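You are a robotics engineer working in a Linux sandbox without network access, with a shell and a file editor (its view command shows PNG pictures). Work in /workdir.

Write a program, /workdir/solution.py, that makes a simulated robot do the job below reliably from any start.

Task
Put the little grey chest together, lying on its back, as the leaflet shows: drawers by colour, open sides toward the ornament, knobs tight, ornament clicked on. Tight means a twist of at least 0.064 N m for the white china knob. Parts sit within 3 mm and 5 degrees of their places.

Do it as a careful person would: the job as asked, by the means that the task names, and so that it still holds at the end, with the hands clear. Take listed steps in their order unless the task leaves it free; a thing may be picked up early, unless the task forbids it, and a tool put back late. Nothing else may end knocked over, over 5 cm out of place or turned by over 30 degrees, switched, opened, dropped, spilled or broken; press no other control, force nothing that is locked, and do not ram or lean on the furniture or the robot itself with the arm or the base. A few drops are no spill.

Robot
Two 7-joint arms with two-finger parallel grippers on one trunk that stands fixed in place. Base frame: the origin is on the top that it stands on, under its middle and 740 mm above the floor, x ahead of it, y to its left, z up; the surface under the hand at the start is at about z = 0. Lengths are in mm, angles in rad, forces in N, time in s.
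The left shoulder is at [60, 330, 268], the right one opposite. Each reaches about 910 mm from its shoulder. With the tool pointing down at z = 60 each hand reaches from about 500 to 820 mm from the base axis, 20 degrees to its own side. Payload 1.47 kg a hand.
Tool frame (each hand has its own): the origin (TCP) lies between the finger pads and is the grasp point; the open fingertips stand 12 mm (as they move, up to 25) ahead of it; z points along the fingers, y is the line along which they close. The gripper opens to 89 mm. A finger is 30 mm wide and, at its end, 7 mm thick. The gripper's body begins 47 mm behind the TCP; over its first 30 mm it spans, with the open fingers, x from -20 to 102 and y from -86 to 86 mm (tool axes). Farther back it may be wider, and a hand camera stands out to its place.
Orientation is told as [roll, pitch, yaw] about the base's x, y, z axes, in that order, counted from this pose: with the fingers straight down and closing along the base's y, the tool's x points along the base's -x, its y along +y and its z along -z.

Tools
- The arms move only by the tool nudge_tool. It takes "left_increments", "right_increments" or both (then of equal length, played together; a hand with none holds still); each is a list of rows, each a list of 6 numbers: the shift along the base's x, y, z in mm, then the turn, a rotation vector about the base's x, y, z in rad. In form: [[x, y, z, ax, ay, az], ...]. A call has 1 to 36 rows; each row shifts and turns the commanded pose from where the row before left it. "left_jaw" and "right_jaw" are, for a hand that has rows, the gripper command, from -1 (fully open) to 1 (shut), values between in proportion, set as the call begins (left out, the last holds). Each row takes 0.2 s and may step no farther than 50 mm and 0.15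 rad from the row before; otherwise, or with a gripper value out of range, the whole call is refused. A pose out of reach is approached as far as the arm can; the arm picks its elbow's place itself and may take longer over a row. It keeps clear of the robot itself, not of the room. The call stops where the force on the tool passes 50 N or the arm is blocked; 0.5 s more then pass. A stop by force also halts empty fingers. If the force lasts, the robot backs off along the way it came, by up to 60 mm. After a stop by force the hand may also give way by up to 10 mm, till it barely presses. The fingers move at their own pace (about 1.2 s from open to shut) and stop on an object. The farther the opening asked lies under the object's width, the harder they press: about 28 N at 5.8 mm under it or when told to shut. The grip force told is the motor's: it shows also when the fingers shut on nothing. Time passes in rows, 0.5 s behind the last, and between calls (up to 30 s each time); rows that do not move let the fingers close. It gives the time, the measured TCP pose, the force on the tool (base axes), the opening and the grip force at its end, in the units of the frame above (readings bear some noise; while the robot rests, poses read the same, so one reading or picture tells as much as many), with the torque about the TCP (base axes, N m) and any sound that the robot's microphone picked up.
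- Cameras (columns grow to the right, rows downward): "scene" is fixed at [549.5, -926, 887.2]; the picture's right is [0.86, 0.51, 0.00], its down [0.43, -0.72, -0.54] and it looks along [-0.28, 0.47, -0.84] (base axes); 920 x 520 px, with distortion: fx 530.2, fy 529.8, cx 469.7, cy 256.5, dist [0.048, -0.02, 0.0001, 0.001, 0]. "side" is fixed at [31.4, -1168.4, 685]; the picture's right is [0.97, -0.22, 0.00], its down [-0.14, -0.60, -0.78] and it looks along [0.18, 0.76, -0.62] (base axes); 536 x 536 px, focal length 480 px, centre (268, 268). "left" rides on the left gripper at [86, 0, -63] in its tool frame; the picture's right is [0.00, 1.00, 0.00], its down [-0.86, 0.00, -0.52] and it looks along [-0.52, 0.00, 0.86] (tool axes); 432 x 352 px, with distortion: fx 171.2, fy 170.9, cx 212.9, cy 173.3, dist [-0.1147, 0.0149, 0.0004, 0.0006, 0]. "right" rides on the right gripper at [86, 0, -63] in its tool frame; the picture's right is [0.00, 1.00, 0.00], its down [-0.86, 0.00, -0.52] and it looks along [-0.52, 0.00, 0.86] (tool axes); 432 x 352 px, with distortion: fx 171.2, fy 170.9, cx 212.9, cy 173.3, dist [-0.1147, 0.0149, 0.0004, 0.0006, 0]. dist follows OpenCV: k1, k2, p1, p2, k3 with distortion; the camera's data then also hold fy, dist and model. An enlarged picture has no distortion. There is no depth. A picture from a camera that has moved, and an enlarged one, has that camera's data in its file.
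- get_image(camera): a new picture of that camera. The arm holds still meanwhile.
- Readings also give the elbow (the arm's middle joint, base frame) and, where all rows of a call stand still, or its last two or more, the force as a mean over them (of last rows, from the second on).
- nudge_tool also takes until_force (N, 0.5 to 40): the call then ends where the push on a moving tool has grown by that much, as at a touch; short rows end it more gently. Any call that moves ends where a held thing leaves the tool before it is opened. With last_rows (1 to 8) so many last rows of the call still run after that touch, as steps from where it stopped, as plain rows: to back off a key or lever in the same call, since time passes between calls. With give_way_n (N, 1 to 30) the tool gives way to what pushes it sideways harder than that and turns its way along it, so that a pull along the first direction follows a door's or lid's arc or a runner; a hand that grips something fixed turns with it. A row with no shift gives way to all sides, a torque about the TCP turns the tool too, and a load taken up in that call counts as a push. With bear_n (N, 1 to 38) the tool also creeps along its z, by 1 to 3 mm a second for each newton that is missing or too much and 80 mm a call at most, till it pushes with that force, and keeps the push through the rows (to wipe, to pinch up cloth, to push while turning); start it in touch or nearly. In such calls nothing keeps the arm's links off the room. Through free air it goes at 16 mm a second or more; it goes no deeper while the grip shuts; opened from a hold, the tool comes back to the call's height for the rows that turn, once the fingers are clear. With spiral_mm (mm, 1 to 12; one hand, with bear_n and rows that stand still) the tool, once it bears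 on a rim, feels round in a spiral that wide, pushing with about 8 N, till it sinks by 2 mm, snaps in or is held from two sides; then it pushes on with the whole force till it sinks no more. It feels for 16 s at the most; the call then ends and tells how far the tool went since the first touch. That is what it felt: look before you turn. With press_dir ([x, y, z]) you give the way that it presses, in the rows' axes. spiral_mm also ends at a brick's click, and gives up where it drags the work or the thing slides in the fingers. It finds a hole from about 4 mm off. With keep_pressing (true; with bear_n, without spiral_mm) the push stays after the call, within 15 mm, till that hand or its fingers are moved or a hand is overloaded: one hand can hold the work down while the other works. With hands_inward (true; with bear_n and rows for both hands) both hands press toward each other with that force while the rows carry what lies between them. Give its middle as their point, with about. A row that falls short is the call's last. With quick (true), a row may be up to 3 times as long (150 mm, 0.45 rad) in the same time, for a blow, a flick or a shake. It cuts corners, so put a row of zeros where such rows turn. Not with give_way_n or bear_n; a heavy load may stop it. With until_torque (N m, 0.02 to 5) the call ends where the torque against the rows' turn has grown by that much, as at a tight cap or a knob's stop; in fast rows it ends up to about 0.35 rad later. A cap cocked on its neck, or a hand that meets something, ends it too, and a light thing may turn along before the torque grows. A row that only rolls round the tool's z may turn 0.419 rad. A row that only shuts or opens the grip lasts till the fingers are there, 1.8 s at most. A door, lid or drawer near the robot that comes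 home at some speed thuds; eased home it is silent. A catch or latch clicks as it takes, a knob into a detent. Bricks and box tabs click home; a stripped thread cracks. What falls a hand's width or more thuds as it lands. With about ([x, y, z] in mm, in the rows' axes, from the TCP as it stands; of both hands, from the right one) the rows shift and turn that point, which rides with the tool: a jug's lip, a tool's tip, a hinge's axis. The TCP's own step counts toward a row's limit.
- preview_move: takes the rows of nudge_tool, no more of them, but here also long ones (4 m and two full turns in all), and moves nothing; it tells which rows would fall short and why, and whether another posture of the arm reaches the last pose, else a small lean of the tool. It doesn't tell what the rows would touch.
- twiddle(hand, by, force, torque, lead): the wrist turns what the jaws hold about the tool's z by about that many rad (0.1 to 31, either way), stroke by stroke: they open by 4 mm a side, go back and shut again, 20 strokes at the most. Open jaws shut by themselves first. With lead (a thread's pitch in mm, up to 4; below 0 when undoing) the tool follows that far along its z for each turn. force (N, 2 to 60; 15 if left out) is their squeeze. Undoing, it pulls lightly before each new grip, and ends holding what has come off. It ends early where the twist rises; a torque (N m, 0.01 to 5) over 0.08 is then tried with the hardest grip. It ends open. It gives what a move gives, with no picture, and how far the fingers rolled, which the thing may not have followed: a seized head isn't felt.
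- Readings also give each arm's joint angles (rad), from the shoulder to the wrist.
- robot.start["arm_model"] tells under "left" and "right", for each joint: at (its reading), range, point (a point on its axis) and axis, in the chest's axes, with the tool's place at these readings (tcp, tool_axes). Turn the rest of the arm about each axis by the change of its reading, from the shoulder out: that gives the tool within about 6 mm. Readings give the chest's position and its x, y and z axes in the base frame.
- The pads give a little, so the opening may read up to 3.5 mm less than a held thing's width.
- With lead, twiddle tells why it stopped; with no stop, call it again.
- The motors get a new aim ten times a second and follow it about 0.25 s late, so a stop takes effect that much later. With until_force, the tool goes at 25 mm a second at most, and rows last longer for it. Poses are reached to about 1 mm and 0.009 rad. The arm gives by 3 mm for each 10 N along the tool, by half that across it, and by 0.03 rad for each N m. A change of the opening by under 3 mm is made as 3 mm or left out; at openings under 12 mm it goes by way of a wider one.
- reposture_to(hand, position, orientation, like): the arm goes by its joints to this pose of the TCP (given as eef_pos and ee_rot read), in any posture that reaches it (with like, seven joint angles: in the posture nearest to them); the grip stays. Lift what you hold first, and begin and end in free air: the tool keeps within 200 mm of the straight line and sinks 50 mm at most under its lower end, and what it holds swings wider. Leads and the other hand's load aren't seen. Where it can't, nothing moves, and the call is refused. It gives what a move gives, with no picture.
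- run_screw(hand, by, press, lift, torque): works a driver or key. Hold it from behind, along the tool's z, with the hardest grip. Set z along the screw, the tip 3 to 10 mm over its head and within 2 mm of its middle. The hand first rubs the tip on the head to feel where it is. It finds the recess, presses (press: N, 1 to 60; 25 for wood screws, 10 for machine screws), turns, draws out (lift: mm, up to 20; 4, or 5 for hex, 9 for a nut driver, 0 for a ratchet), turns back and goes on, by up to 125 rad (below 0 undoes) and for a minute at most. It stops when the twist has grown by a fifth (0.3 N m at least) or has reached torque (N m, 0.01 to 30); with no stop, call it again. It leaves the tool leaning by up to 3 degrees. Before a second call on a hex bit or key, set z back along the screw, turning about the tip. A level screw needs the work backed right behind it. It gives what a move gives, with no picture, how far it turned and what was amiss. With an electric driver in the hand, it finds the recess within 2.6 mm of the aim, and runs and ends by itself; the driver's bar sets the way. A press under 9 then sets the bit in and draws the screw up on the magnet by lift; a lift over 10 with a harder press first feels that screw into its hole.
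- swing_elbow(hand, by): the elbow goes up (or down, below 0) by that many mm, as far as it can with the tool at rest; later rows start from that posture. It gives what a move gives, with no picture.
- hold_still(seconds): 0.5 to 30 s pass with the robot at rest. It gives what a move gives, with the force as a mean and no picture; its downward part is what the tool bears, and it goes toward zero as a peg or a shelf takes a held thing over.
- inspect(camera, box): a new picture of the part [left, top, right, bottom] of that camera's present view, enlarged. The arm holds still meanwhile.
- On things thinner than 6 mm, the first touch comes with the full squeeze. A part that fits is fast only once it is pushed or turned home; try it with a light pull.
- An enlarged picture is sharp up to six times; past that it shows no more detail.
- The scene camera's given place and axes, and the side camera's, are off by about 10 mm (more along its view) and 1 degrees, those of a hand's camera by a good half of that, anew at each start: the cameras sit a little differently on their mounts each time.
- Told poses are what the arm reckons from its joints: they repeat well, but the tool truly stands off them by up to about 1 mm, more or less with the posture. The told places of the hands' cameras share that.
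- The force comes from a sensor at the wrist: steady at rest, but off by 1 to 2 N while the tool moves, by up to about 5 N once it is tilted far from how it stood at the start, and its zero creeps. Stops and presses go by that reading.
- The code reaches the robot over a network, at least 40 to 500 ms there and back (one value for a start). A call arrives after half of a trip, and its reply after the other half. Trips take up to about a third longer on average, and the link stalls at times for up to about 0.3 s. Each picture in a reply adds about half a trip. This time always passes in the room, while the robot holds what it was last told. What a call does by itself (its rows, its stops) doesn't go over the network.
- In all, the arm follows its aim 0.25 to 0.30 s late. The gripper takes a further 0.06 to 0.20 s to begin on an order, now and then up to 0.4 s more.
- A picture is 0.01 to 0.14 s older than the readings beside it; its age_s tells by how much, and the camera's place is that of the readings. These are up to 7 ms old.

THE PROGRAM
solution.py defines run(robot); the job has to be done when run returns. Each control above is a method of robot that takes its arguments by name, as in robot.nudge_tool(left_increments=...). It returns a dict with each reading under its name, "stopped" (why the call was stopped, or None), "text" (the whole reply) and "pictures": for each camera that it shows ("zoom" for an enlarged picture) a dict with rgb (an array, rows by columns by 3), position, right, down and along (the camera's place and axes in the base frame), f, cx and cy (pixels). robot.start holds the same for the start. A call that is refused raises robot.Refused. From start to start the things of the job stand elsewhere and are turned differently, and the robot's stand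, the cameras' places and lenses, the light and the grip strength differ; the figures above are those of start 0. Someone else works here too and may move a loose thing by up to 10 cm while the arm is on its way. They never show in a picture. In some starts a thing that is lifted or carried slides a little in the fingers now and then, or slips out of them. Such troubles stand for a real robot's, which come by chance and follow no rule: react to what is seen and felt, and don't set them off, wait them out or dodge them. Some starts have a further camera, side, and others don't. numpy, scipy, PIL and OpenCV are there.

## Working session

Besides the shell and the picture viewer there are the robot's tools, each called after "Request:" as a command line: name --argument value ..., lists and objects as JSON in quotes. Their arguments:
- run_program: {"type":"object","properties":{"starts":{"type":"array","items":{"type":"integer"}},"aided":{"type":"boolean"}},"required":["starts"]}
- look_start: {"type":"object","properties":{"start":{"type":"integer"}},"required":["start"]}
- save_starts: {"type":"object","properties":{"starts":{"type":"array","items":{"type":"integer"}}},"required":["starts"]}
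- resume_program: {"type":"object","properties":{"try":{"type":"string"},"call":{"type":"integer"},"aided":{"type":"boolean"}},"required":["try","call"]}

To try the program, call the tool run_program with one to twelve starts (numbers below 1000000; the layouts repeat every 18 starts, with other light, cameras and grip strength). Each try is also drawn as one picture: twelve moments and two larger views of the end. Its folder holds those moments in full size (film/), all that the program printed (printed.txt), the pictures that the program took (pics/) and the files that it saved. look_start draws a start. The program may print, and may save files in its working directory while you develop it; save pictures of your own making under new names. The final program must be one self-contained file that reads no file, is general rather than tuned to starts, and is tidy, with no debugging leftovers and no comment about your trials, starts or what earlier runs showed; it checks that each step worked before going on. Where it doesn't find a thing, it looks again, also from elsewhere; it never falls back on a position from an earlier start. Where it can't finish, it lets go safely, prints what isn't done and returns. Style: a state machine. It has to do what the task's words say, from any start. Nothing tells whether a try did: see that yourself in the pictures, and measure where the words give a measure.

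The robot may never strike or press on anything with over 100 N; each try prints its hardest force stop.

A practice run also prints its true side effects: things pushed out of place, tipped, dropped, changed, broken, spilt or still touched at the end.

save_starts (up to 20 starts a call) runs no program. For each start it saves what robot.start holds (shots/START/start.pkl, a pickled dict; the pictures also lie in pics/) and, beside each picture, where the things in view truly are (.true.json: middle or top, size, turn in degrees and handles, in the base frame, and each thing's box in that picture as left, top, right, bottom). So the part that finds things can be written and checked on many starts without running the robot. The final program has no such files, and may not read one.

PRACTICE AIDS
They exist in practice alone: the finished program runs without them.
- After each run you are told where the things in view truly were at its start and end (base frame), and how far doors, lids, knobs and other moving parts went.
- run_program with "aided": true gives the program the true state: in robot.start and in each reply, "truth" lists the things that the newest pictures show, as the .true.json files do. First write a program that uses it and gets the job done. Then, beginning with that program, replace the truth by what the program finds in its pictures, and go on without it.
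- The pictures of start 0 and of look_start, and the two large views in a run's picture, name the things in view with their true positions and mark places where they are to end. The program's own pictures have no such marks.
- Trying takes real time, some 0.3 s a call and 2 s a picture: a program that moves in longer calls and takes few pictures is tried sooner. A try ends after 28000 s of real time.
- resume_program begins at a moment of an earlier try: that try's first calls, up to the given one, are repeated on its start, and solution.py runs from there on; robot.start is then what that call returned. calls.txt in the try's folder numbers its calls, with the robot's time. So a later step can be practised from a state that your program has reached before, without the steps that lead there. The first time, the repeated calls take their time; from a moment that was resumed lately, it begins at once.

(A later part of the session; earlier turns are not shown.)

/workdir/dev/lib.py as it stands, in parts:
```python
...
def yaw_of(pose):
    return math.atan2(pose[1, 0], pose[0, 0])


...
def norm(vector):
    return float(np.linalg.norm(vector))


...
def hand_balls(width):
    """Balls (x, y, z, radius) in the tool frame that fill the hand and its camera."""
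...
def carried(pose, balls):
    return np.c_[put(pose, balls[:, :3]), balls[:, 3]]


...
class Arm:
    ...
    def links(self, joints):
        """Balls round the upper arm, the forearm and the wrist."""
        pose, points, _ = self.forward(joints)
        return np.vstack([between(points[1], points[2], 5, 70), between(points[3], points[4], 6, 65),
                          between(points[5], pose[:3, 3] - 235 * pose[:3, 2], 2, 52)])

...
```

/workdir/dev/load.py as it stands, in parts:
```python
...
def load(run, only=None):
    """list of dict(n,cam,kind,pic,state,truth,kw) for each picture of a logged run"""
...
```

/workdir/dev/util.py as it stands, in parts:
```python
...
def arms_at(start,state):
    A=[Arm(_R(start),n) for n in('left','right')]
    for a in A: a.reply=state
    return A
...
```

```bash
cd /workdir; cat src/60_job.py
```

```text
# ---------------------------------------------------------------- the job

# From where a hand looks over its half of the bench: x, distance from the middle, side of its camera.
SURVEY = [(240, 580, math.pi), (380, 700, 0), (380, 380, 0), (380, 90, 0), (250, 130, math.pi)]
# By how much the aim is shifted, in the seat's axes, at each try to enter it.
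TRIES = [(0, 0), (0, 0), (0, 0.8), (0, -0.8), (0.9, 0), (-0.9, 0), (0.7, 0.7), (-0.7, -0.7), (0.7, -0.7), (-0.7, 0.7)]
TIGHT = 0.12        # N m, well over the 0.064 that is asked
SNAP_FORCE = 34.0


class State(Enum):
    SURVEY = auto()
    NEXT = auto()
    SEARCH = auto()
    PICK = auto()
    SET_ASIDE = auto()
    CARRY = auto()
    AIM = auto()
    INSERT = auto()
    TIGHTEN = auto()
    CLICK = auto()
    CHECK = auto()
    RECOVER = auto()
    FINISH = auto()
    STOP = auto()


class Job:
    """The state machine: each state is the method of its name and returns the next state."""

    def __init__(self, robot):
        self.robot = robot
        self.arms = [Arm(robot, name) for name in ("left", "right")]
        self.bench = Bench()
        self.planner = Planner(self.arms, self.bench)
        self.part = self.errand = self.arm = self.trouble = None
        self.seat = None    # the part's seat as last sighted from the working hand
        self.tries = 0      # to enter that seat

    def run(self, state=State.SURVEY):
        while state is not State.STOP:
            snapshot(self, state)  #DEV
            try:
                state = getattr(self, state.name.lower())()
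            except (Setback, self.robot.Refused) as trouble:
                print(f"{state.name.lower()}: {trouble}")
                note(f"!!! {state.name.lower()}: {trouble}")  #DEV
                self.trouble = trouble
                state = State.STOP if state is State.FINISH else State.RECOVER
        missing = [part.name for part in self.bench.parts if not part.done]
        print("Not done: " + ", ".join(missing) if missing else "The chest is put together.")

    # ---- looking and crossing

    def look(self, arm):
        arm.view = View(self.robot.get_image(camera=arm.name)["pictures"][arm.name], arm.mount, self.robot_balls())
        return arm.view

    def robot_balls(self):
        return np.vstack([arm.body() for arm in self.arms])

    def look_closely(self, arm, points):
        """Enlarged pictures of the part of the last one that shows these points; two if it is tall."""
        size, views = arm.view.size, []
        pixels = np.clip(arm.view.pixels(points), 0, size)
        low, high = pixels.min(axis=0), pixels.max(axis=0)
        width, height = (high - low) / size
        count = 2 if height > max(0.5, 1.5 * width) else 1
        half = size / 2 * np.clip(max(width, height / count), 0.18, 0.8)
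        for k in range(count):
            middle = np.clip(low + (high - low) * [0.5, (k + 0.5) / count], half, size - half)
            box = np.rint(np.r_[middle - half, middle + half]).astype(int).tolist()
            picture = self.robot.inspect(camera=arm.name, box=box)["pictures"]["zoom"]
            views.append(View(picture, arm.mount, self.robot_balls()))
        return views

    def rise(self, arm):
        """Takes a hand back up the way it came down."""
        reach, arm.way_in = arm.way_in, None
        if reach:
            sunk = put(inverse(reach.near), arm.pose[:3, 3])[2]
            if sunk > 5:
                arm.go(shifted(arm.aim, -sunk * reach.near[:3, 2]), 14)
            if norm(reach.high[:3, 3] - arm.pose[:3, 3]) > 20:
                arm.go(frame(reach.high[:3, 3], arm.aim[:3, :3]))

    def cross(self, arm, joints, goal=None):
        """Brings an arm to a posture high above the bench."""
        self.rise(arm)
        other = self.planner.other(arm)
        balls = hand_balls(arm.width)
        if arm.load:
            balls = np.vstack([balls, np.c_[put(arm.held, arm.load.kind.shape.corners), np.full(8, 5)]])
        room = Room(arm, other, other.joints, self.bench.things(arm.load))
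        for passed in range(3):
            for way in itertools.islice(room.ways(joints, balls), passed, passed + 1):
                try:
                    for posture in way:
                        arm.reposture(posture, goal if posture is joints else None)
                    return
                except self.robot.Refused as refusal:
                    note("   refused", refusal)  #DEV
                    self.trouble = refusal
        raise Blocked(f"the {arm.name} arm finds no way across")

    def park(self, arm):
        if abs(arm.joints - self.planner.parked[arm]).max() > 0.3:
            self.cross(arm, self.planner.parked[arm])

    def come_near(self, reach):
        """Brings a hand down to where it stands off from a pose."""
        arm = reach.arm
        self.park(self.planner.other(arm))
        try:
            self.cross(arm, reach.joints, reach.high)
            rows = [difference(b, a).tolist() for a, b in ((arm.aim, reach.near), (reach.near, reach.goal))]
            preview = self.robot.preview_move(**{f"{arm.name}_increments": rows})
            if preview.get(f"{arm.name} hand would fall short"):
                raise Blocked(preview["text"])
            arm.way_in = reach
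            if apart(reach.near, arm.pose, 100) > 15:
                arm.go(reach.near)
        except Blocked:
            self.planner.failed.append(reach)
            raise

    def look_from(self, arm, pose):
        """A picture with the tool in this pose, or None if the arm has no room for that."""
        joints = next((joints for joints in (arm.solve(pose, roll) for roll in Arm.ROLLS[:3])
                       if joints is not None), None)
        if joints is None or (self.planner.room(arm, self.bench.things()).gaps(joints, hand_balls(89)) < 15).any():
            return None
        self.park(self.planner.other(arm))
        try:
            self.cross(arm, joints, pose)
        except Blocked:
            return None
        return self.look(arm)

    # ---- states

    def survey(self):
        """Looks over the bench, fits the cameras to the chest and finds the parts."""
        for arm in self.arms:
            x, y, _ = arm.pose[:3, 3]
            arm.go(frame((min(x, 400), y, 340), arm.pose[:3, :3]), 40)
        for arm in sorted(self.arms, key=lambda arm: arm.side * arm.pose[1, 3]):
            self.park(arm)
        views = {}
        for arm in self.arms:
            looks = (self.look_from(arm, pointing_down((x, y * arm.side, 330), side)) for x, y, side in SURVEY)
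            views[arm] = [view for view in looks if view]
        everything = sum(views.values(), [])
        if not self.bench.find_chest(everything):
            raise Setback("the chest is not in sight")
        nearer, farther = sorted(self.arms, key=lambda arm: norm(arm.base - self.bench.chest[:3, 3]))
        self.calibrate(nearer, views[nearer], STANDING * [1, 1, 0.3, 0.3, 0.3, 1])
        self.calibrate(farther, views[farther], np.array([0.6, 0.6, 0.5, 0.002, 0.002, 0.003]))
        plans = {}
        for part in self.bench.parts:
            self.bench.find(part, everything, plans=plans)
        self.bench.map_free_spots(everything)
        return State.NEXT

    def calibrate(self, arm, survey_views, slack):
        """Finds how a camera truly sits on its hand, from pictures of the chest taken all round it."""
        middle, views = put(self.bench.chest, Z * RIM), []
        toward = math.atan2(*(middle - arm.base)[1::-1])
        for side in toward + np.array([0.0, 1.5, 3.0, -1.5]):
            for lean, back in itertools.product((0, 0.3), (0, 70, 140, 210)):
                pose = shifted(pointing_down(middle, side, lean) @ frame(-Z * 135), -back * heading(toward))
                pose[:3, 3] += 25 * heading(side) + 20 * Z * (back > 0)
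                view = self.look_from(arm, pose)
                if view:
                    views.append(view)
                    break
        views += [view for view in survey_views if view.sees(put(self.bench.chest, CHEST.corners)).sum() >= 6]
        result = fit(views, CHEST, self.bench.chest, slack, calibrate=True)
        note("   mount", arm.name, len(views), round(result.support, 2), round(result.worst, 2), result.mount[:3, 3].round(2), (1e3 * turn_of(result.mount[:3, :3])).round(1), result.pose[:3, 3].round(2))  #DEV
        if result.support < 0.6:
            raise Setback(f"the {arm.name} camera's pictures of the chest do not agree")
        arm.mount = result.mount
        self.bench.chest = flat(*result.pose[:2, 3], 0, yaw_of(result.pose))
        for view in survey_views:
            view.mount = arm.mount

    def next(self):
        self.part = next((part for part in self.bench.parts if not part.done), None)
        if self.part is None:
            return State.FINISH
        return State.SEARCH if self.part.pose is None else State.PICK

    def search(self):
        """Looks for the part round where it was last seen, then over all of the bench."""
        part, views = self.part, []
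        last = self.bench.chest[:3, 3] if part.pose is None else part.pose[:3, 3]
        part.pose = None
        stations = [(arm, pointing_down((x, y * arm.side, 330), side)) for arm in self.arms for x, y, side in SURVEY]
        for arm, pose in sorted(stations, key=lambda station: norm(station[1][:3, 3] - last)):
            view = self.look_from(arm, pose)
            views += [view] if view else []
            if len(views) in (3, len(stations)) and self.bench.find(part, views):
                return State.PICK
        raise Lost(f"the {part.name} is not in sight")

    def pick(self):
        """Looks at the part from close by, closes the fingers on it and lifts it."""
        part, kind = self.part, self.part.kind
        errand = self.errand = self.planner.errand(part)
        arm = self.arm = errand.pick.arm
        note("   errand", arm.name, errand.pick.joints.round(2), round(errand.pick.merit), round(errand.place.merit), errand.aside is not None)  #DEV
        self.rise(arm)
        arm.set_opening(kind.opening)
        self.come_near(errand.pick)
        views = [self.look(arm)]
        seen = self.bench.best_fit(part, views, part.pose, STANDING * [1, 1, 0.3, 1, 1, 1])
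        note("   seen", round(seen.support, 2), seen.count, difference(seen.pose, part.pose).round(3))  #DEV
        if seen.support < 0.5:
            if not self.bench.find(part, views, region_round(part.pose, 190)):
                raise Lost(f"the {part.name} is not where it was")
            return State.PICK
        views += self.look_closely(arm, put(seen.pose, kind.shape.surround(10)))
        seen = fit(views, kind.shape, seen.pose, FIRM, self.bench.things(part))
        moved = difference(seen.pose, part.pose)
        part.pose = flat(*seen.pose[:2, 3], kind.stands, yaw_of(part.pose if kind is KNOBS else seen.pose))
        if norm(moved[:3]) > 15 or abs(moved[5]) > 0.3:
            return State.PICK
        goal = part.pose @ errand.grip
        arm.go(goal @ frame(-Z * 32), 12, until_force=15)
        arm.go(goal, 4, until_force=6)
        arm.set_opening(0)
        note("   grip", arm.width, round(seen.support, 2), (inverse(goal) @ arm.pose)[:3, 3].round(2), arm.reading("force"))  #DEV
        if abs(arm.width - kind.width) > 2.5:
            raise Lost(f"the fingers closed to {arm.width:.0f} mm, not on the {part.name}")
        off = put(inverse(errand.grip), Z * (kind.tips + 6))
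        arm.held = inverse(errand.grip)
        arm.held[[0, 2], 3] += (put(inverse(arm.pose) @ part.pose, Z * (kind.tips + 6)) - off)[[0, 2]]
        arm.load, arm.gripped = part, arm.width
        self.rise(arm)
        return State.CARRY if errand.aside is None else State.SET_ASIDE

    def set_aside(self):
        """Stands the part on a free spot, to be taken again."""
        arm, part = self.arm, self.part
        self.come_near(self.errand.place)
        goal = self.errand.aside @ inverse(arm.held)
        arm.go(shifted(goal, 12 * Z), 6, until_force=8)
        arm.move(shifted(goal, -3 * Z), 0.7, until_force=3)
        part.pose, arm.load = self.errand.aside, None
        arm.set_opening(part.kind.opening)
        return State.PICK

    def sight_chest(self, views, slack):
        """Fits the chest with what is in it to these views."""
        held = [(self.part.kind.shape, self.arm.pose @ self.arm.held)] if self.arm.load else []
        return fit(views, self.bench.assembly(self.part), self.bench.chest, slack, held + self.bench.loose(self.part))

    def carry(self):
        """Brings the part over the chest and makes sure that the chest is still there."""
        self.come_near(self.errand.place)
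        chest = self.sight_chest([self.look(self.arm)], STANDING * [1, 1, 0.5, 0.5, 0.5, 0.4])
        note("   chest", round(chest.support, 2), chest.count, difference(chest.pose, self.bench.chest).round(3))  #DEV
        if chest.support < 0.5:
            raise Setback("the chest is not where it was")
        self.bench.chest = flat(*chest.pose[:2, 3], 0, yaw_of(chest.pose))
        self.seat, self.tries = self.bench.chest @ self.part.seat, 0
        return State.AIM

    def entry_pose(self):
        """The tool's pose at which the held part meets its seat."""
        return at_entry(self.part, self.seat, self.errand.twin) @ inverse(self.arm.held)

    def aim(self):
        """Holds the part over its seat and measures both in the same pictures."""
        arm, hover = self.arm, Z * self.part.kind.hover
        for _ in range(3):
            self.measure_grip([self.look(arm)] if self.tries else [arm.view], 6)
            arm.go(shifted(self.entry_pose(), hover), 12, until_force=10)
            views = [self.look(arm)]
            seat_top = put(self.seat, self.part.kind.shape.surround(0)) * [1, 1, 0] + Z * self.part.kind.entry
            views += self.look_closely(arm, np.vstack([put(arm.pose @ arm.held, self.part.kind.shape.surround(14)),
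                                                       seat_top]))
            self.measure_grip(views, 3)
            self.measure_seat(views)
            if apart(shifted(self.entry_pose(), hover), arm.pose, 70) < 4:
                return State.INSERT
        raise Setback(f"the {self.part.name} does not stay still in the fingers")

    def measure_grip(self, views, slide):
        """Finds how the part sits in the fingers, where it may have slid by about so many mm."""
        arm, part = self.arm, self.part
        slack = np.array([2.1, 1.0, slide, 0.004, min(0.04, part.kind.shape.high[0] / 1000), 0.004])
        held = fit(views, part.kind.shape, arm.pose @ arm.held, slack,
                   hinge=arm.pose @ frame(Z * (fingertips_ahead(arm.width) - 6)))
        note("   held", round(held.support, 2), held.count, difference(inverse(arm.pose) @ held.pose, inverse(self.errand.grip)).round(3))  #DEV
        if held.support < 0.35:
            raise Setback(f"the {part.name} cannot be made out in the fingers")
        arm.held = inverse(arm.pose) @ held.pose

    def measure_seat(self, views):
        """Finds the part's seat: for a knob, the stud of its drawer."""
        arm, part, bench = self.arm, self.part, self.bench
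        chest = self.sight_chest(views, FIRM)
        note("   chest", round(chest.support, 2), chest.count, difference(chest.pose, bench.chest).round(3))  #DEV
        if chest.support < 0.45:
            raise Setback("the chest is not where it was")
        self.seat = chest.pose @ part.seat
        if part.kind is KNOBS:
            drawer = fit(views, DRAWER, self.seat @ frame(-Z * 70), np.array([0.8, 0.8, 0.2, 0.001, 0.001, 0.015]),
                         [(KNOB, arm.pose @ arm.held), (bench.assembly(), chest.pose)])
            note("   drawer", round(drawer.support, 2), drawer.count, difference(drawer.pose @ frame(Z * 70), self.seat).round(3))  #DEV
            self.seat[:3, 3] = put(drawer.pose, Z * 70)
        self.seat = flat(*self.seat[:3, 3], yaw_of(self.seat))
        bench.chest = flat(*chest.pose[:2, 3], 0, yaw_of(chest.pose))

    def insert(self):
        """Lowers the part into its seat and lets go; where it catches, it is lifted and aimed anew."""
        arm, part, kind = self.arm, self.part, self.part.kind
        entry = shifted(self.entry_pose(), self.seat[:3, :2] @ TRIES[self.tries])
        top = entry[2, 3]
        arm.settle(shifted(entry, 2.5 * Z), put(arm.held, kind.shape.corners[::2]), 0.5)
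        note("   aimed", self.foot_error(), arm.reading("force"), arm.reading("ft_torque"))  #DEV
        tips = put(entry, [(x, 0, fingertips_ahead(arm.width)) for x in (-15, 15)])[:, 2].min()
        way = min(tips - (self.seat[2, 3] - part.seat[2, 3]) - kind.floor, kind.entry - part.seat[2, 3] + 2)
        free_torque = arm.reading("ft_torque")
        entered = arm.sink_to(top - min(way, 4), 0.6, until_force=3)
        entered = entered and norm((arm.reading("ft_torque") - free_torque)[:2]) < 0.1
        note("   first", entered, self.foot_error(), arm.reading("force"), arm.reading("ft_torque"))  #DEV
        if entered and way > 4:
            arm.sink_to(top - way, 2, until_force=8)
            note("   down", self.foot_error(), arm.reading("force"), arm.reading("ft_torque"), bool(arm.reply["stopped"]))  #DEV
        if top - arm.pose[2, 3] < kind.home and kind is KNOBS:
            arm.rows([np.zeros(6)] * 2, bear_n=8, spiral_mm=3)
            note("   spiral", self.foot_error(), arm.reply["stopped"])  #DEV
        elif top - arm.pose[2, 3] < kind.home and entered:
            ring = np.array([(math.cos(a), math.sin(a), 0, 0, 0, 0) for a in np.arange(16) * math.tau / 8])
            arm.rows(np.diff(1.2 * ring, axis=0, prepend=0, append=0), bear_n=6)
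            note("   wiggle", self.foot_error(), arm.reading("force"))  #DEV
        if top - arm.pose[2, 3] < kind.home or not (entered or kind is KNOBS):
            arm.sink_to(top + kind.hover, 5)
            self.tries += 1
            if self.tries == len(TRIES):
                raise Setback(f"the {part.name} does not go in")
            return State.AIM
        part.seated, arm.load = True, None
        if kind is KNOBS:
            return State.TIGHTEN
        if arm.pose[2, 3] < top - way - 0.7:
            arm.sink_to(top - way, 2)
        arm.set_opening(kind.width + 10)
        return State.CLICK if kind is ORNAMENTS else State.CHECK

    def foot_error(self):  #DEV
        e = inverse(at_entry(self.part, self.seat, self.errand.twin)) @ self.arm.pose @ self.arm.held  #DEV
        return np.r_[e[:3, 3], 1e3 * turn_of(e[:3, :3])].round(1)  #DEV
  #DEV
    def tighten(self):
        """Screws the knob down till the wrist feels it tight."""
        arm = self.arm
        for angle in (2, 12, 12, 12, 12, 12):
            reply = arm.call("twiddle", hand=arm.name, by=angle, lead=1, torque=TIGHT)
            note("   twiddle", self.foot_error(), reply.get("fingers rolled"), reply.get("strokes"), reply["stopped"])  #DEV
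            if reply["stopped"]:
                return State.CHECK
            arm.go(pointing_down([*self.seat[:2, 3], arm.aim[2, 3]], yaw_of(self.errand.place.goal)), 4)
        raise Setback(f"the {self.part.name} does not come tight")

    def press(self, force=None):
        """Touches the part's top with the fingertips, then pushes with this force, if any.

        Returns how far the top then stands above its place, and what the robot reported meanwhile.
        """
        arm, part = self.arm, self.part
        x, opening = part.kind.press
        level = part.seat[2, 3] + part.kind.shape.high[2] + fingertips_ahead(opening)
        clear = max(put(arm.pose @ arm.held, part.kind.shape.corners)[:, 2].max() + fingertips_ahead(0), level) + 6
        arm.go(frame(put(self.seat, x * X) * [1, 1, 0] + clear * Z, arm.aim[:3, :3]), 10)
        arm.set_opening(opening)
        arm.sink_to(level - 6, 1.5, until_force=4)
        report = arm.reply["text"]
        if force:
            report += arm.rows([np.zeros(6)] * 10, bear_n=force)["text"]
        note("   press", force, round(arm.pose[2, 3] - level, 2), arm.reading("force"), [l for l in report.split("\n") if "heard" in l])  #DEV
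        return arm.pose[2, 3] - level, report

    def click(self):
        """Presses the ornament onto its pegs till it snaps."""
        if "snap" not in self.press(SNAP_FORCE)[1]:
            raise Setback("the ornament did not click")
        self.part.done = True
        return State.NEXT

    def check(self):
        """Feels whether the part's top is where it belongs, and pushes it home if it stands proud."""
        proud, _ = self.press()
        if proud > 2 and self.part.kind is not KNOBS:
            proud, _ = self.press(15)
        if abs(proud) > 2.5:
            raise Setback(f"the top of the {self.part.name} is {proud:.0f} mm off its level")
        self.part.done = True
        return State.NEXT

    def recover(self):
        part = self.part
        if part is None or part.seated or part.setbacks >= 3 or any(arm.load for arm in self.arms):
            return State.FINISH
        part.setbacks += 1
        for arm in self.arms:
            if arm.way_in:
                arm.set_opening(part.kind.opening)
                self.rise(arm)
        return State.SEARCH if isinstance(self.trouble, Lost) else State.NEXT

    def finish(self):
        for arm in self.arms:
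            self.park(arm)
        return State.STOP


def run(robot):
    Job(robot).run()
```

```bash
cd /workdir; cat dev/build.py dev/wrap.py dev/load.py dev/util.py dev/t15.py dev/t10.py dev/probe.py
```

```text
"""build.py dev|lib|final [extra.py ...] [RUN:call:STATE]"""
import sys,glob,pickle,base64
parts=sorted(glob.glob('/workdir/src/*.py'))
mode=sys.argv[1] if len(sys.argv)>1 else 'dev'
txt=''.join(open(p).read() for p in parts)
wrap=open('/workdir/dev/wrap.py').read()
open('/workdir/dev/lib.py','w').write(txt+wrap+'\ndef note(*a):\n    if NOTES: print(*a)\nNOTES=False\n')
for extra in sys.argv[2:]:
    if ':' in extra:
        run,call,state=extra.split(':'); data=pickle.load(open(f'/workdir/runs/{run}/snaps.pkl','rb'))[int(call),state]
        txt+=f'\nRESUME=({call},{state!r},{base64.b64encode(data).decode()!r})\n'
    else: txt+='\n'+open(extra).read()
if mode=='dev': txt+=wrap
elif mode!='lib': txt=''.join(l for l in txt.splitlines(True) if not l.rstrip().endswith('#DEV'))
compile(txt,'solution.py','exec')
if mode!='lib': open('/workdir/solution.py','w').write(txt)
print(len(txt.splitlines()),'lines')


# ---- dev only: call log ----
import json as _json, time as _time, traceback as _tb, pickle as _pk, io as _io, base64 as _b64, zlib as _zl
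np.set_printoptions(suppress=True, linewidth=250, precision=3, legacy='1.25') if np.__version__ >= '2' else np.set_printoptions(suppress=True, linewidth=250, precision=3)
class _Logged:
    def __init__(s, robot):
        s._r = robot; s.start = robot.start; s.Refused = robot.Refused; s._f = open('log.jsonl', 'w'); s._n = 0; s._ok = 0; s.clock = robot.start['clock']
        s._t0 = _time.time(); s.truth = robot.start.get('truth'); s._put('start', {}, robot.start, 0); s._notes = open('notes.txt', 'w'); s._snaps = {}
    def _put(s, name, kw, r, dt):
        d = {k: v for k, v in r.items() if k not in ('pictures',)}
        d['pictures'] = {c: {k: v for k, v in p.items() if k != 'rgb'} for c, p in (r.get('pictures') or {}).items()}
        if r.get('truth'): s.truth = r['truth']
        s.clock = r.get('clock', s.clock)
        s._f.write(_json.dumps(dict(n=s._n, name=name, kw=kw, reply=d, dt=round(dt, 2), t=round(_time.time() - s._t0, 1)), default=lambda o: o.tolist() if hasattr(o, 'tolist') else str(o)) + '\n'); s._f.flush()
    def __getattr__(s, name):
        def call(**kw):
            t = _time.time(); s._n += 1
            try: r = getattr(s._r, name)(**kw)
            except s.Refused as e:
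                s._put(name, kw, {'refused': str(e)}, _time.time() - t); raise
            s._ok += 1; s._put(name, kw, r, _time.time() - t); return r
        return call
def note(*a): print(*a, file=LOG._notes, flush=True)
def _consts(): return {k: v for k, v in globals().items() if isinstance(v, (Kind, Shape))}
def _freeze(job):
    names = {id(v): k for k, v in _consts().items()}
    class P(_pk.Pickler):
        def persistent_id(s, o):
            if id(o) in names: return names[id(o)]
            if o is job.robot: return 'robot'
            if isinstance(o, (View, BaseException)) or (isinstance(o, dict) and 'rgb' in o): return 'none'
            if isinstance(o, type) and globals().get(o.__name__) is o: return 'class ' + o.__name__
    f = _io.BytesIO(); P(f).dump(job.__dict__); return _zl.compress(f.getvalue())
def _thaw(data, robot):
    class U(_pk.Unpickler):
        def persistent_load(s, k): return robot if k == 'robot' else None if k == 'none' else globals()[k.split()[-1]]
    return U(_io.BytesIO(_zl.decompress(data))).load()
def snapshot(job, state):
    note(f"[{LOG.clock:.0f}s n{LOG._n} c{LOG._ok} r{_time.time() - LOG._t0:.0f}] {state.name}", job.part.name if job.part else "")
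    LOG._snaps[LOG._ok, state.name] = _freeze(job)
    _pk.dump(LOG._snaps, open('snaps.pkl', 'wb'))
_run = run
def run(robot):
    global LOG
    LOG = _Logged(robot)
    try:
        if 'RESUME' in globals():
            LOG._ok = RESUME[0]; job = Job(LOG); job.__dict__.update(_thaw(_b64.b64decode(RESUME[2]), LOG))
            for arm in job.arms: arm.reply = robot.start if 'left_eef_pos' in robot.start else arm.reply
            globals().get('probe', lambda job, state: job.run(state))(job, State[RESUME[1]])
        else: _run(LOG)
    except Exception: print(_tb.format_exc()); note(_tb.format_exc())
    print('real time', round(_time.time() - LOG._t0), 'calls', LOG._n)
import sys,json,glob,re,os; sys.path.insert(0,'/workdir/dev')
import numpy as np, cv2
from scipy.spatial.transform import Rotation
def load(run, only=None):
    """list of dict(n,cam,kind,pic,state,truth,kw) for each picture of a logged run"""
    files=sorted([f for f in glob.glob(run+'/pics/*.png') if not os.path.basename(f).startswith('000_')],key=lambda f:int(os.path.basename(f).split('_')[0]))
    out=[];state=None;i=0
    for l in open(run+'/log.jsonl'):
        d=json.loads(l);r=d['reply']
        if d['name']=='start': start=r; state=r; continue
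        if 'left_eef_pos' in r: state=r
        for c,p in (r.get('pictures') or {}).items():
            if i>=len(files): break
            f=files[i];i+=1
            e=dict(n=d['n'],cam=d['kw']['camera'],kind=c,state=state,truth=r.get('truth'),kw=d['kw'],file=f,start=start,pic=dict(p))
            if only is None or only(e): e['pic']['rgb']=cv2.imread(f)[...,::-1].copy(); out.append(e)
    return out
def toolpose(state,h):
    T=np.eye(4);T[:3,:3]=Rotation.from_euler('xyz',state[h+'_ee_rot']).as_matrix()*[-1,1,-1];T[:3,3]=state[h+'_eef_pos'];return T
SURVEYS=sorted(glob.glob('/workdir/runs/01[45]_start*'),key=lambda s:int(s.split('start')[1]))
def alltruth(es):
    T={}
    for e in es:
        for t in e['truth'] or []: T[(t['name'],round(t['centre'][0]/9),round(t['centre'][1]/9))]=t
    return list(T.values())
from load import *
import lib
from lib import *
from tile import tile
import pickle,time
class _R:
    def __init__(s,st): s.start=st
def arms_at(start,state):
    A=[Arm(_R(start),n) for n in('left','right')]
    for a in A: a.reply=state
    return A
def balls_at(start,state): return np.vstack([a.body() for a in arms_at(start,state)])
def mkview(e,mount=np.eye(4),start=None):
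    return View(e['pic'],mount,balls_at(start or e['start'],e['state']))
def draw(v,items,k=2,others=(),crop=None):
    im=cv2.resize(np.clip(v.image,0,255).astype(np.uint8),None,fx=k,fy=k,interpolation=cv2.INTER_CUBIC)
    allu=[]
    for shape,pose in items:
        E=Edges(v,v.pose,shape,pose,[o for o in others if o[1] is not pose],pose)
        if not len(E.pixels): continue
        o,c=E.nearest(.8); ok=(c>.25)&(abs(o)<2.5*np.hypot(.35,.12*E.scale)); allu.append(E.pixels)
        for u,g in zip(E.pixels,ok): cv2.circle(im,tuple(int(x) for x in ((u+.5)*k-.5)*16),20,(0,255,0) if g else (255,0,0),-1,cv2.LINE_AA,4)
    if crop and allu:
        u=np.vstack(allu)*k; c=(u.min(0)+u.max(0))/2; h=max((u.max(0)-u.min(0)).max()/2+15,60)
        im=cv2.getRectSubPix(im,(int(h*2.45),int(h*2)),tuple(c))
    return im
def pstr(T): return f'{T[:3,3].round(2)} rot {Rotation.from_matrix(T[:3,:3]).as_euler("xyz").round(4)}'
def mstr(M): return f'{M[:3,3].round(2)} {(turn_of(M[:3,:3])*1e3).round(1)}'
from util import *
import re,collections
np.set_printoptions(suppress=True,linewidth=220,precision=2)
def minnorm(a,q,goal):
    for _ in range(12):
        F,pts,ax=a.forward(q); e=difference(goal,F)*[1,1,1,300,300,300]
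        if norm(e)<.5: break
        J=np.hstack([np.cross(ax,F[:3,3]-pts),ax*300]); q=q+J@np.linalg.solve(J.T@J+25*np.eye(6),e)
    return q
out=[]
for run in ('019_start0','019_start3'):
    for l in open(f'/workdir/runs/{run}/log.jsonl'):
        d=json.loads(l); r=d['reply']
        if d['name']=='start': start=r; st=r; continue
        if d['name']=='preview_move' and 'refused' not in r:
            h=list(d['kw'])[0].split('_')[0]; A={a.name:a for a in arms_at(start,st)}; a=A[h]; o=[x for x in A.values() if x is not a][0]
            rows=np.array(d['kw'][h+'_increments']); t=r['text']; m=re.search(r'row (\d): (.*?); short by ([\d.]+) mm and ([\d.]+) rad; (.*)',t)
            if not m: print(t); continue
            k=int(m[1])-1; T=a.pose; q=a.joints
            for i in range(k+1):
                f=1 if i<k else max(0,1-float(m[3])/max(norm(rows[i][:3]),1e-6)) if norm(rows[i][:3])>1 else .5
                for s in np.linspace(0,f,14)[1:]: q=minnorm(a,q,changed(T,rows[i]*s))
                T=changed(T,rows[i]*f)
            out.append(dict(run=run,n=d['n'],h=h,k=k,why=m[2],rot=float(m[4]),T=T,q=q,qo=o.joints,rest=m[5][:60],start=start,st=st))
        elif 'left_eef_pos' in r: st=r
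pickle.dump(out,open('bound.pkl','wb'))
print(collections.Counter((o['k'],o['why']) for o in out))
for o in out:
    if o['h']=='left':
        a,b=arms_at(o['start'],o['st']); T=o['T']
        print(o['n'],o['k'],o['why'][-22:],T[:3,3].round(),'ro %.0f rs %.0f rm %.0f'%(norm((T[:3,3]-b.base)[:2]),norm((T[:3,3]-a.base)[:2]),norm(T[:2,3])),'yaw %.1f tilt %.2f'%(yaw_of(T),np.arccos(-T[2,2]+0*1e-9 if T[2,2]>-1 else 1)),o['q'].round(1) if o['n']>100 else '',o['rest'][:10]) if o['n']%1==0 and (o['n']<45 or 60<o['n']<80 and 0 or 80<o['n']<118) else 0
from t5 import *
from util import _R
for run in SURVEYS[int(sys.argv[1])::2]:
    B=Bench(); B.chest,poses,B.free_spots,start=pickle.load(open(run+'/bench.pkl','rb'))
    for p,q in zip(B.parts,poses): p.pose=q
    arms=[Arm(_R(start),n) for n in('left','right')]; PL=Planner(arms,B); t=time.time()
    s=f'{run[-2:]} ({B.chest[0,3]:.0f},{B.chest[1,3]:.0f}) '
    def ways(arm,a,b,part,held):
        arm.reply=dict(start); arm.reply[arm.name+'_joint angles']=a
        balls=hand_balls(part.kind.opening)
        if held is not None: balls=np.vstack([balls,np.c_[put(held,part.kind.shape.corners),np.zeros(8)]])
        w=next(PL.room(arm,B.things(part)).ways(b,balls),None)
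        return 'X' if w is None else '' if len(w)==1 else 'v'
    at={a:PL.parked[a] for a in arms}
    for p in B.parts:
        for _ in range(2):
            try: e=PL.errand(p)
            except Setback as x: s+=f'[NONE {p.name} {p.pose[:2,3].round()}] '; break
            a=e.pick.arm; w=ways(a,at[a],e.pick.joints,p,None)+ways(a,e.pick.joints,e.place.joints,p,inverse(e.grip)); at={x:PL.parked[x] for x in arms}; at[a]=e.place.joints
            f=lambda r: f'{r.merit:.0f}'+('*' if abs(r.joints[4])>2 else '' if r.joints[4]==0 else "'")
            s+=a.name[0]+f(e.pick)+'/'+f(e.place)+w
            if e.aside is None: s+=' '; break
            s+=f'[{p.pose[0,3]:.0f},{p.pose[1,3]:.0f} l{np.arccos(min(1,-e.grip[2,2])):.2f}]>'; p.pose=e.aside
        p.seated=True
    print(s,f't{time.time()-t:.0f}',flush=True)
def run(robot):
    job=Job(robot)
    for arm in job.arms:
        x, y, _ = arm.pose[:3, 3]; arm.go(frame((min(x, 400), y, 340), arm.pose[:3, :3]), 40)
    for arm in sorted(job.arms, key=lambda arm: arm.side * arm.pose[1, 3]): job.park(arm)
    def pv(arm,*poses):
        rows=[difference(b,a).tolist() for a,b in zip((arm.pose,)+poses,poses)]
        try: robot.preview_move(**{f'{arm.name}_increments':rows})
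        except robot.Refused as e: note(e)
    mode=robot.start['left_eef_pos'][1]<0   # two different starts do the two arms
    arm=job.arms[int(mode)]; other=job.planner.other(arm); s=arm.side
    for r,h in ((380,1.7),(560,2.3)):
        other.reposture(other.solve(pointing_down(other.base+r*heading(h*other.side)+330*Z,h*other.side),0.0))
        T=pointing_down((330,0,280),-s*0.9); job.cross(arm,arm.solve(T,0.0),T)
        for beta in (0.1,0.7,1.2):
            for z in (25,110,240):
                for side in (-1.5,0,1.5,2.9):
                    u=heading(beta*s); yaw=-s*0.9+side
                    pv(arm,pointing_down(other.base+330*u+280*Z,yaw),pointing_down(other.base+330*u+z*Z,yaw),pointing_down(other.base+70*u+z*Z,yaw))
    # mast
    for beta in (-0.8,0,0.8):
        for z in (25,110,240):
            for side in (-1.5,0,1.5,2.9):
                u=heading(beta); yaw=-s*1.2+side
                pv(arm,pointing_down(230*u+280*Z,yaw),pointing_down(230*u+z*Z,yaw),pointing_down(z*Z,yaw))
    # own base
    for roll in (0.0,2.65,-2.65):
        T=pointing_down(arm.base+270*X+260*Z,0.0 if not roll else math.pi); q=arm.solve(T,roll)
        if q is None: note('no',roll); continue
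        q[6]=0; T=arm.forward(q)[0]
        try: job.cross(arm,q,T)
        except Setback as e: note(e); continue
        y0=yaw_of(T)
        for z in (25,80,125):
            for side in (-1.5,0,1.5,2.9):
                for lean in (0,0.3,0.55,0.8):
                    R=turn(Y*lean)@pointing_down((0,0,0),y0+side)[:3,:3]
                    pv(arm,frame(arm.base+270*X+260*Z,R),frame(arm.base+270*X+z*Z,R),frame(arm.base+60*X+z*Z,R))
```

```bash
cd /workdir && python dev/build.py dev && cd dev && cat > t16.py <<'EOF'
from util import *
import collections
np.set_printoptions(suppress=True,linewidth=220,precision=2)
out=pickle.load(open('bound.pkl','rb'))
print(collections.Counter((o['k'],o['why']) for o in out))
def pair(A,B):
    d=np.linalg.norm(A[:,None,:3]-B[None,:,:3],axis=2)-A[:,None,3]-B[None,:,3]
    i,j=np.unravel_index(d.argmin(),d.shape); return d[i,j],i,j
for o in out:
    A={a.name:a for a in arms_at(o['start'],o['st'])}; a=A[o['h']]; b=[x for x in A.values() if x is not a][0]
    T=o['T']; hand=carried(T,hand_balls(89)); L=a.links(o['q']); OL=b.links(o['qo'])
    if 'other arm' in o['why']:
        r=[pair(hand,b.column),pair(hand,OL),pair(L,b.column),pair(L,OL)]
        k=int(np.argmin([x[0] for x in r]))
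        print('O',o['h'][0],o['n'],o['k'],T[:3,3].round(),'yaw %.1f'%yaw_of(T),[ (round(x[0]),int(x[1]),int(x[2])) for x in r],k)
EOF
OMP_NUM_THREADS=1 python t16.py | head -120
```

```text
1546 lines
Counter({(2, "the arm would meet the robot's body"): 335, (2, 'the arm would meet the other arm'): 64, (0, 'the arm is stretched'): 48, (0, 'joint 5, 6 at its end (1 is at the shoulder)'): 27, (0, 'joint 6 at its end (1 is at the shoulder)'): 15, (0, 'joint 1, 5, 6 at its end (1 is at the shoulder)'): 6, (2, 'joint 4 at its end (1 is at the shoulder)'): 4, (2, 'joint 2, 4 at its end (1 is at the shoulder)'): 2, (1, "the arm would meet the robot's body"): 1, (2, 'joint 7 at its end (1 is at the shoulder)'): 1, (1, 'joint 4, 7 at its end (1 is at the shoulder)'): 1})
O r 21 2 [168. 238.  25.] yaw -0.6 [(40, 3, 3), (42, 4, 0), (38, 12, 6), (20, 12, 0)] 3
O r 25 2 [196. 215. 110.] yaw -0.6 [(76, 3, 5), (54, 4, 1), (90, 12, 6), (38, 12, 2)] 3
O r 26 2 [196. 215. 110.] yaw 0.9 [(41, 20, 4), (54, 4, 1), (90, 12, 6), (38, 12, 2)] 3
O r 27 2 [196. 215. 110.] yaw 2.4 [(18, 0, 4), (36, 0, 0), (90, 12, 6), (38, 12, 2)] 0
O r 28 2 [196. 215. 110.] yaw -2.5 [(43, 36, 4), (54, 4, 1), (90, 12, 6), (38, 12, 2)] 3
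O r 29 2 [210. 203. 240.] yaw -0.6 [(113, 3, 6), (49, 4, 2), (182, 12, 6), (33, 12, 3)] 3
O r 30 2 [213. 201. 240.] yaw 0.9 [(69, 20, 6), (32, 20, 1), (184, 12, 6), (36, 12, 3)] 1
O r 31 2 [242. 177. 240.] yaw 2.4 [(84, 0, 6), (48, 0, 1), (211, 12, 6), (72, 10, 4)] 1
O r 32 2 [214. 200. 240.] yaw -2.5 [(71, 36, 6), (37, 36, 1), (184, 12, 6), (37, 12, 3)] 3
O r 37 2 [116. 186. 110.] yaw -0.6 [(52, 3, 5), (25, 4, 1), (68, 12, 6), (3, 12, 2)] 3
O r 38 2 [116. 186. 110.] yaw 0.9 [(31, 20, 4), (25, 4, 1), (68, 12, 6), (3, 12, 2)] 3
O r 39 2 [118. 179. 110.] yaw 2.4 [(19, 0, 4), (32, 4, 1), (75, 12, 6), (10, 12, 2)] 3
O r 40 2 [116. 186. 110.] yaw -2.5 [(21, 36, 4), (25, 4, 1), (68, 12, 6), (3, 12, 2)] 3
O r 41 2 [122. 170. 240.] yaw -0.6 [(78, 20, 6), (5, 4, 3), (165, 12, 6), (-18, 12, 3)] 3
O r 42 2 [122. 169. 240.] yaw 0.9 [(55, 20, 6), (6, 4, 3), (166, 12, 6), (-17, 12, 3)] 3
O r 43 2 [122. 170. 240.] yaw 2.4 [(36, 0, 6), (-9, 0, 1), (165, 12, 6), (-18, 12, 3)] 3
O r 44 2 [122. 170. 240.] yaw -2.5 [(46, 36, 6), (2, 36, 1), (165, 12, 6), (-18, 12, 3)] 3
O r 63 2 [156. 249. 110.] yaw -0.6 [(24, 3, 5), (9, 4, 0), (44, 12, 6), (25, 12, 1)] 1
O r 65 2 [196. 215. 110.] yaw 2.4 [(18, 0, 4), (36, 0, 0), (90, 12, 6), (72, 12, 0)] 0
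O r 67 2 [130. 271. 240.] yaw -0.6 [(19, 2, 6), (-6, 3, 1), (122, 12, 6), (28, 12, 2)] 1
O r 68 2 [168. 238. 240.] yaw 0.9 [(14, 20, 6), (-4, 20, 0), (147, 12, 6), (74, 12, 2)] 1
O r 69 2 [174. 233. 240.] yaw 2.4 [(2, 0, 6), (-16, 0, 0), (152, 12, 6), (82, 12, 2)] 1
O r 70 2 [166. 240. 240.] yaw -2.5 [(14, 36, 6), (-4, 36, 0), (145, 12, 6), (71, 12, 2)] 1
O r 71 2 [102. 222.  25.] yaw -0.6 [(14, 3, 3), (19, 4, 0), (13, 12, 6), (-5, 12, 0)] 3
O r 75 2 [103. 218. 110.] yaw -0.6 [(18, 3, 5), (3, 4, 0), (39, 12, 6), (19, 12, 1)] 1
O r 76 2 [107. 209. 110.] yaw 0.9 [(9, 20, 4), (13, 4, 0), (47, 12, 6), (29, 12, 1)] 0
O r 77 2 [116. 185. 110.] yaw 2.4 [(13, 0, 4), (32, 0, 0), (69, 12, 6), (51, 12, 0)] 0
O r 78 2 [113. 193. 110.] yaw -2.5 [(15, 36, 4), (29, 4, 0), (62, 12, 6), (44, 12, 0)] 0
O r 79 2 [ 96. 237. 240.] yaw -0.6 [(15, 17, 6), (-3, 17, 0), (126, 12, 6), (35, 12, 2)] 1
O r 80 2 [110. 199. 240.] yaw 0.9 [(26, 20, 6), (8, 20, 0), (146, 12, 6), (71, 12, 2)] 1
O r 81 2 [114. 190. 240.] yaw 2.4 [(18, 0, 6), (0, 0, 0), (151, 12, 6), (81, 12, 2)] 1
O r 82 2 [114. 190. 240.] yaw -2.5 [(26, 36, 6), (8, 36, 0), (151, 12, 6), (81, 12, 2)] 1
O l 23 2 [ 166. -240.   25.] yaw 0.6 [(37, 3, 3), (39, 4, 0), (35, 12, 6), (17, 12, 0)] 3
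O l 25 2 [ 196. -215.  110.] yaw -2.4 [(18, 0, 4), (36, 0, 0), (90, 12, 6), (39, 12, 2)] 0
O l 26 2 [ 195. -216.  110.] yaw -0.9 [(40, 36, 4), (53, 4, 1), (89, 12, 6), (38, 12, 2)] 3
O l 27 2 [ 195. -216.  110.] yaw 0.6 [(75, 3, 5), (53, 4, 1), (89, 12, 6), (38, 12, 2)] 3
O l 28 2 [ 195. -216.  110.] yaw 2.0 [(44, 20, 4), (53, 4, 1), (89, 12, 6), (38, 12, 2)] 3
O l 29 2 [ 242. -177.  240.] yaw -2.4 [(84, 0, 6), (48, 0, 1), (211, 12, 6), (73, 12, 3)] 1
O l 30 2 [ 213. -201.  240.] yaw -0.9 [(69, 36, 6), (32, 36, 1), (184, 12, 6), (36, 12, 3)] 1
O l 31 2 [ 211. -203.  240.] yaw 0.6 [(113, 3, 6), (49, 4, 2), (182, 12, 6), (33, 12, 3)] 3
O l 32 2 [ 205. -208.  240.] yaw 2.0 [(61, 20, 6), (23, 20, 1), (176, 12, 6), (26, 12, 3)] 1
O l 37 2 [ 118. -180.  110.] yaw -2.4 [(18, 0, 4), (32, 4, 1), (75, 12, 6), (9, 12, 2)] 3
O l 38 2 [ 115. -187.  110.] yaw -0.9 [(30, 36, 4), (24, 4, 1), (67, 12, 6), (2, 12, 2)] 3
O l 39 2 [ 115. -189.  110.] yaw 0.6 [(49, 3, 5), (22, 4, 1), (66, 12, 6), (1, 12, 2)] 3
O l 40 2 [ 116. -185.  110.] yaw 2.0 [(45, 20, 4), (26, 4, 1), (69, 12, 6), (4, 12, 2)] 3
O l 41 2 [ 122. -170.  240.] yaw -2.4 [(36, 0, 6), (-9, 0, 1), (165, 12, 6), (-17, 12, 3)] 3
O l 42 2 [ 122. -170.  240.] yaw -0.9 [(54, 36, 6), (6, 4, 3), (165, 12, 6), (-17, 12, 3)] 3
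O l 43 2 [ 122. -171.  240.] yaw 0.6 [(76, 36, 6), (4, 4, 3), (164, 12, 6), (-19, 12, 3)] 3
O l 44 2 [ 123. -169.  240.] yaw 2.0 [(67, 20, 6), (7, 4, 3), (166, 12, 6), (-16, 12, 3)] 3
O l 63 2 [ 196. -215.  110.] yaw -2.4 [(18, 0, 4), (36, 0, 0), (90, 12, 6), (72, 12, 0)] 0
O l 65 2 [ 155. -250.  110.] yaw 0.6 [(22, 3, 5), (7, 4, 0), (42, 12, 6), (23, 12, 1)] 1
O l 66 2 [ 175. -233.  110.] yaw 2.0 [(17, 20, 4), (32, 4, 0), (65, 12, 6), (47, 12, 0)] 0
O l 67 2 [ 176. -233.  240.] yaw -2.4 [(3, 0, 6), (-15, 0, 0), (152, 12, 6), (82, 12, 2)] 1
O l 68 2 [ 167. -240.  240.] yaw -0.9 [(13, 36, 6), (-5, 36, 0), (146, 12, 6), (71, 12, 2)] 1
O l 69 2 [ 130. -271.  240.] yaw 0.6 [(19, 2, 6), (-6, 3, 1), (122, 12, 6), (27, 12, 2)] 1
O l 70 2 [ 169. -238.  240.] yaw 2.0 [(18, 20, 6), (0, 20, 0), (147, 12, 6), (73, 12, 2)] 1
O l 73 2 [ 102. -223.   25.] yaw 0.6 [(13, 3, 3), (18, 4, 0), (12, 12, 6), (-6, 12, 0)] 3
O l 75 2 [ 116. -185.  110.] yaw -2.4 [(13, 0, 4), (32, 0, 0), (69, 12, 6), (51, 12, 0)] 0
O l 76 2 [ 107. -209.  110.] yaw -0.9 [(9, 36, 4), (13, 4, 0), (47, 12, 6), (29, 12, 1)] 0
O l 77 2 [ 103. -219.  110.] yaw 0.6 [(17, 3, 5), (2, 4, 0), (38, 12, 6), (17, 12, 1)] 1
O l 79 2 [ 115. -189.  240.] yaw -2.4 [(19, 0, 6), (1, 0, 0), (152, 12, 6), (81, 12, 2)] 1
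O l 80 2 [ 111. -199.  240.] yaw -0.9 [(26, 36, 6), (8, 36, 0), (146, 12, 6), (71, 12, 2)] 1
O l 81 2 [  96. -239.  240.] yaw 0.6 [(13, 33, 6), (-5, 33, 0), (125, 12, 6), (32, 12, 2)] 1
O l 82 2 [ 106. -212.  240.] yaw 2.0 [(26, 19, 6), (8, 19, 0), (138, 12, 6), (58, 12, 2)] 1
```

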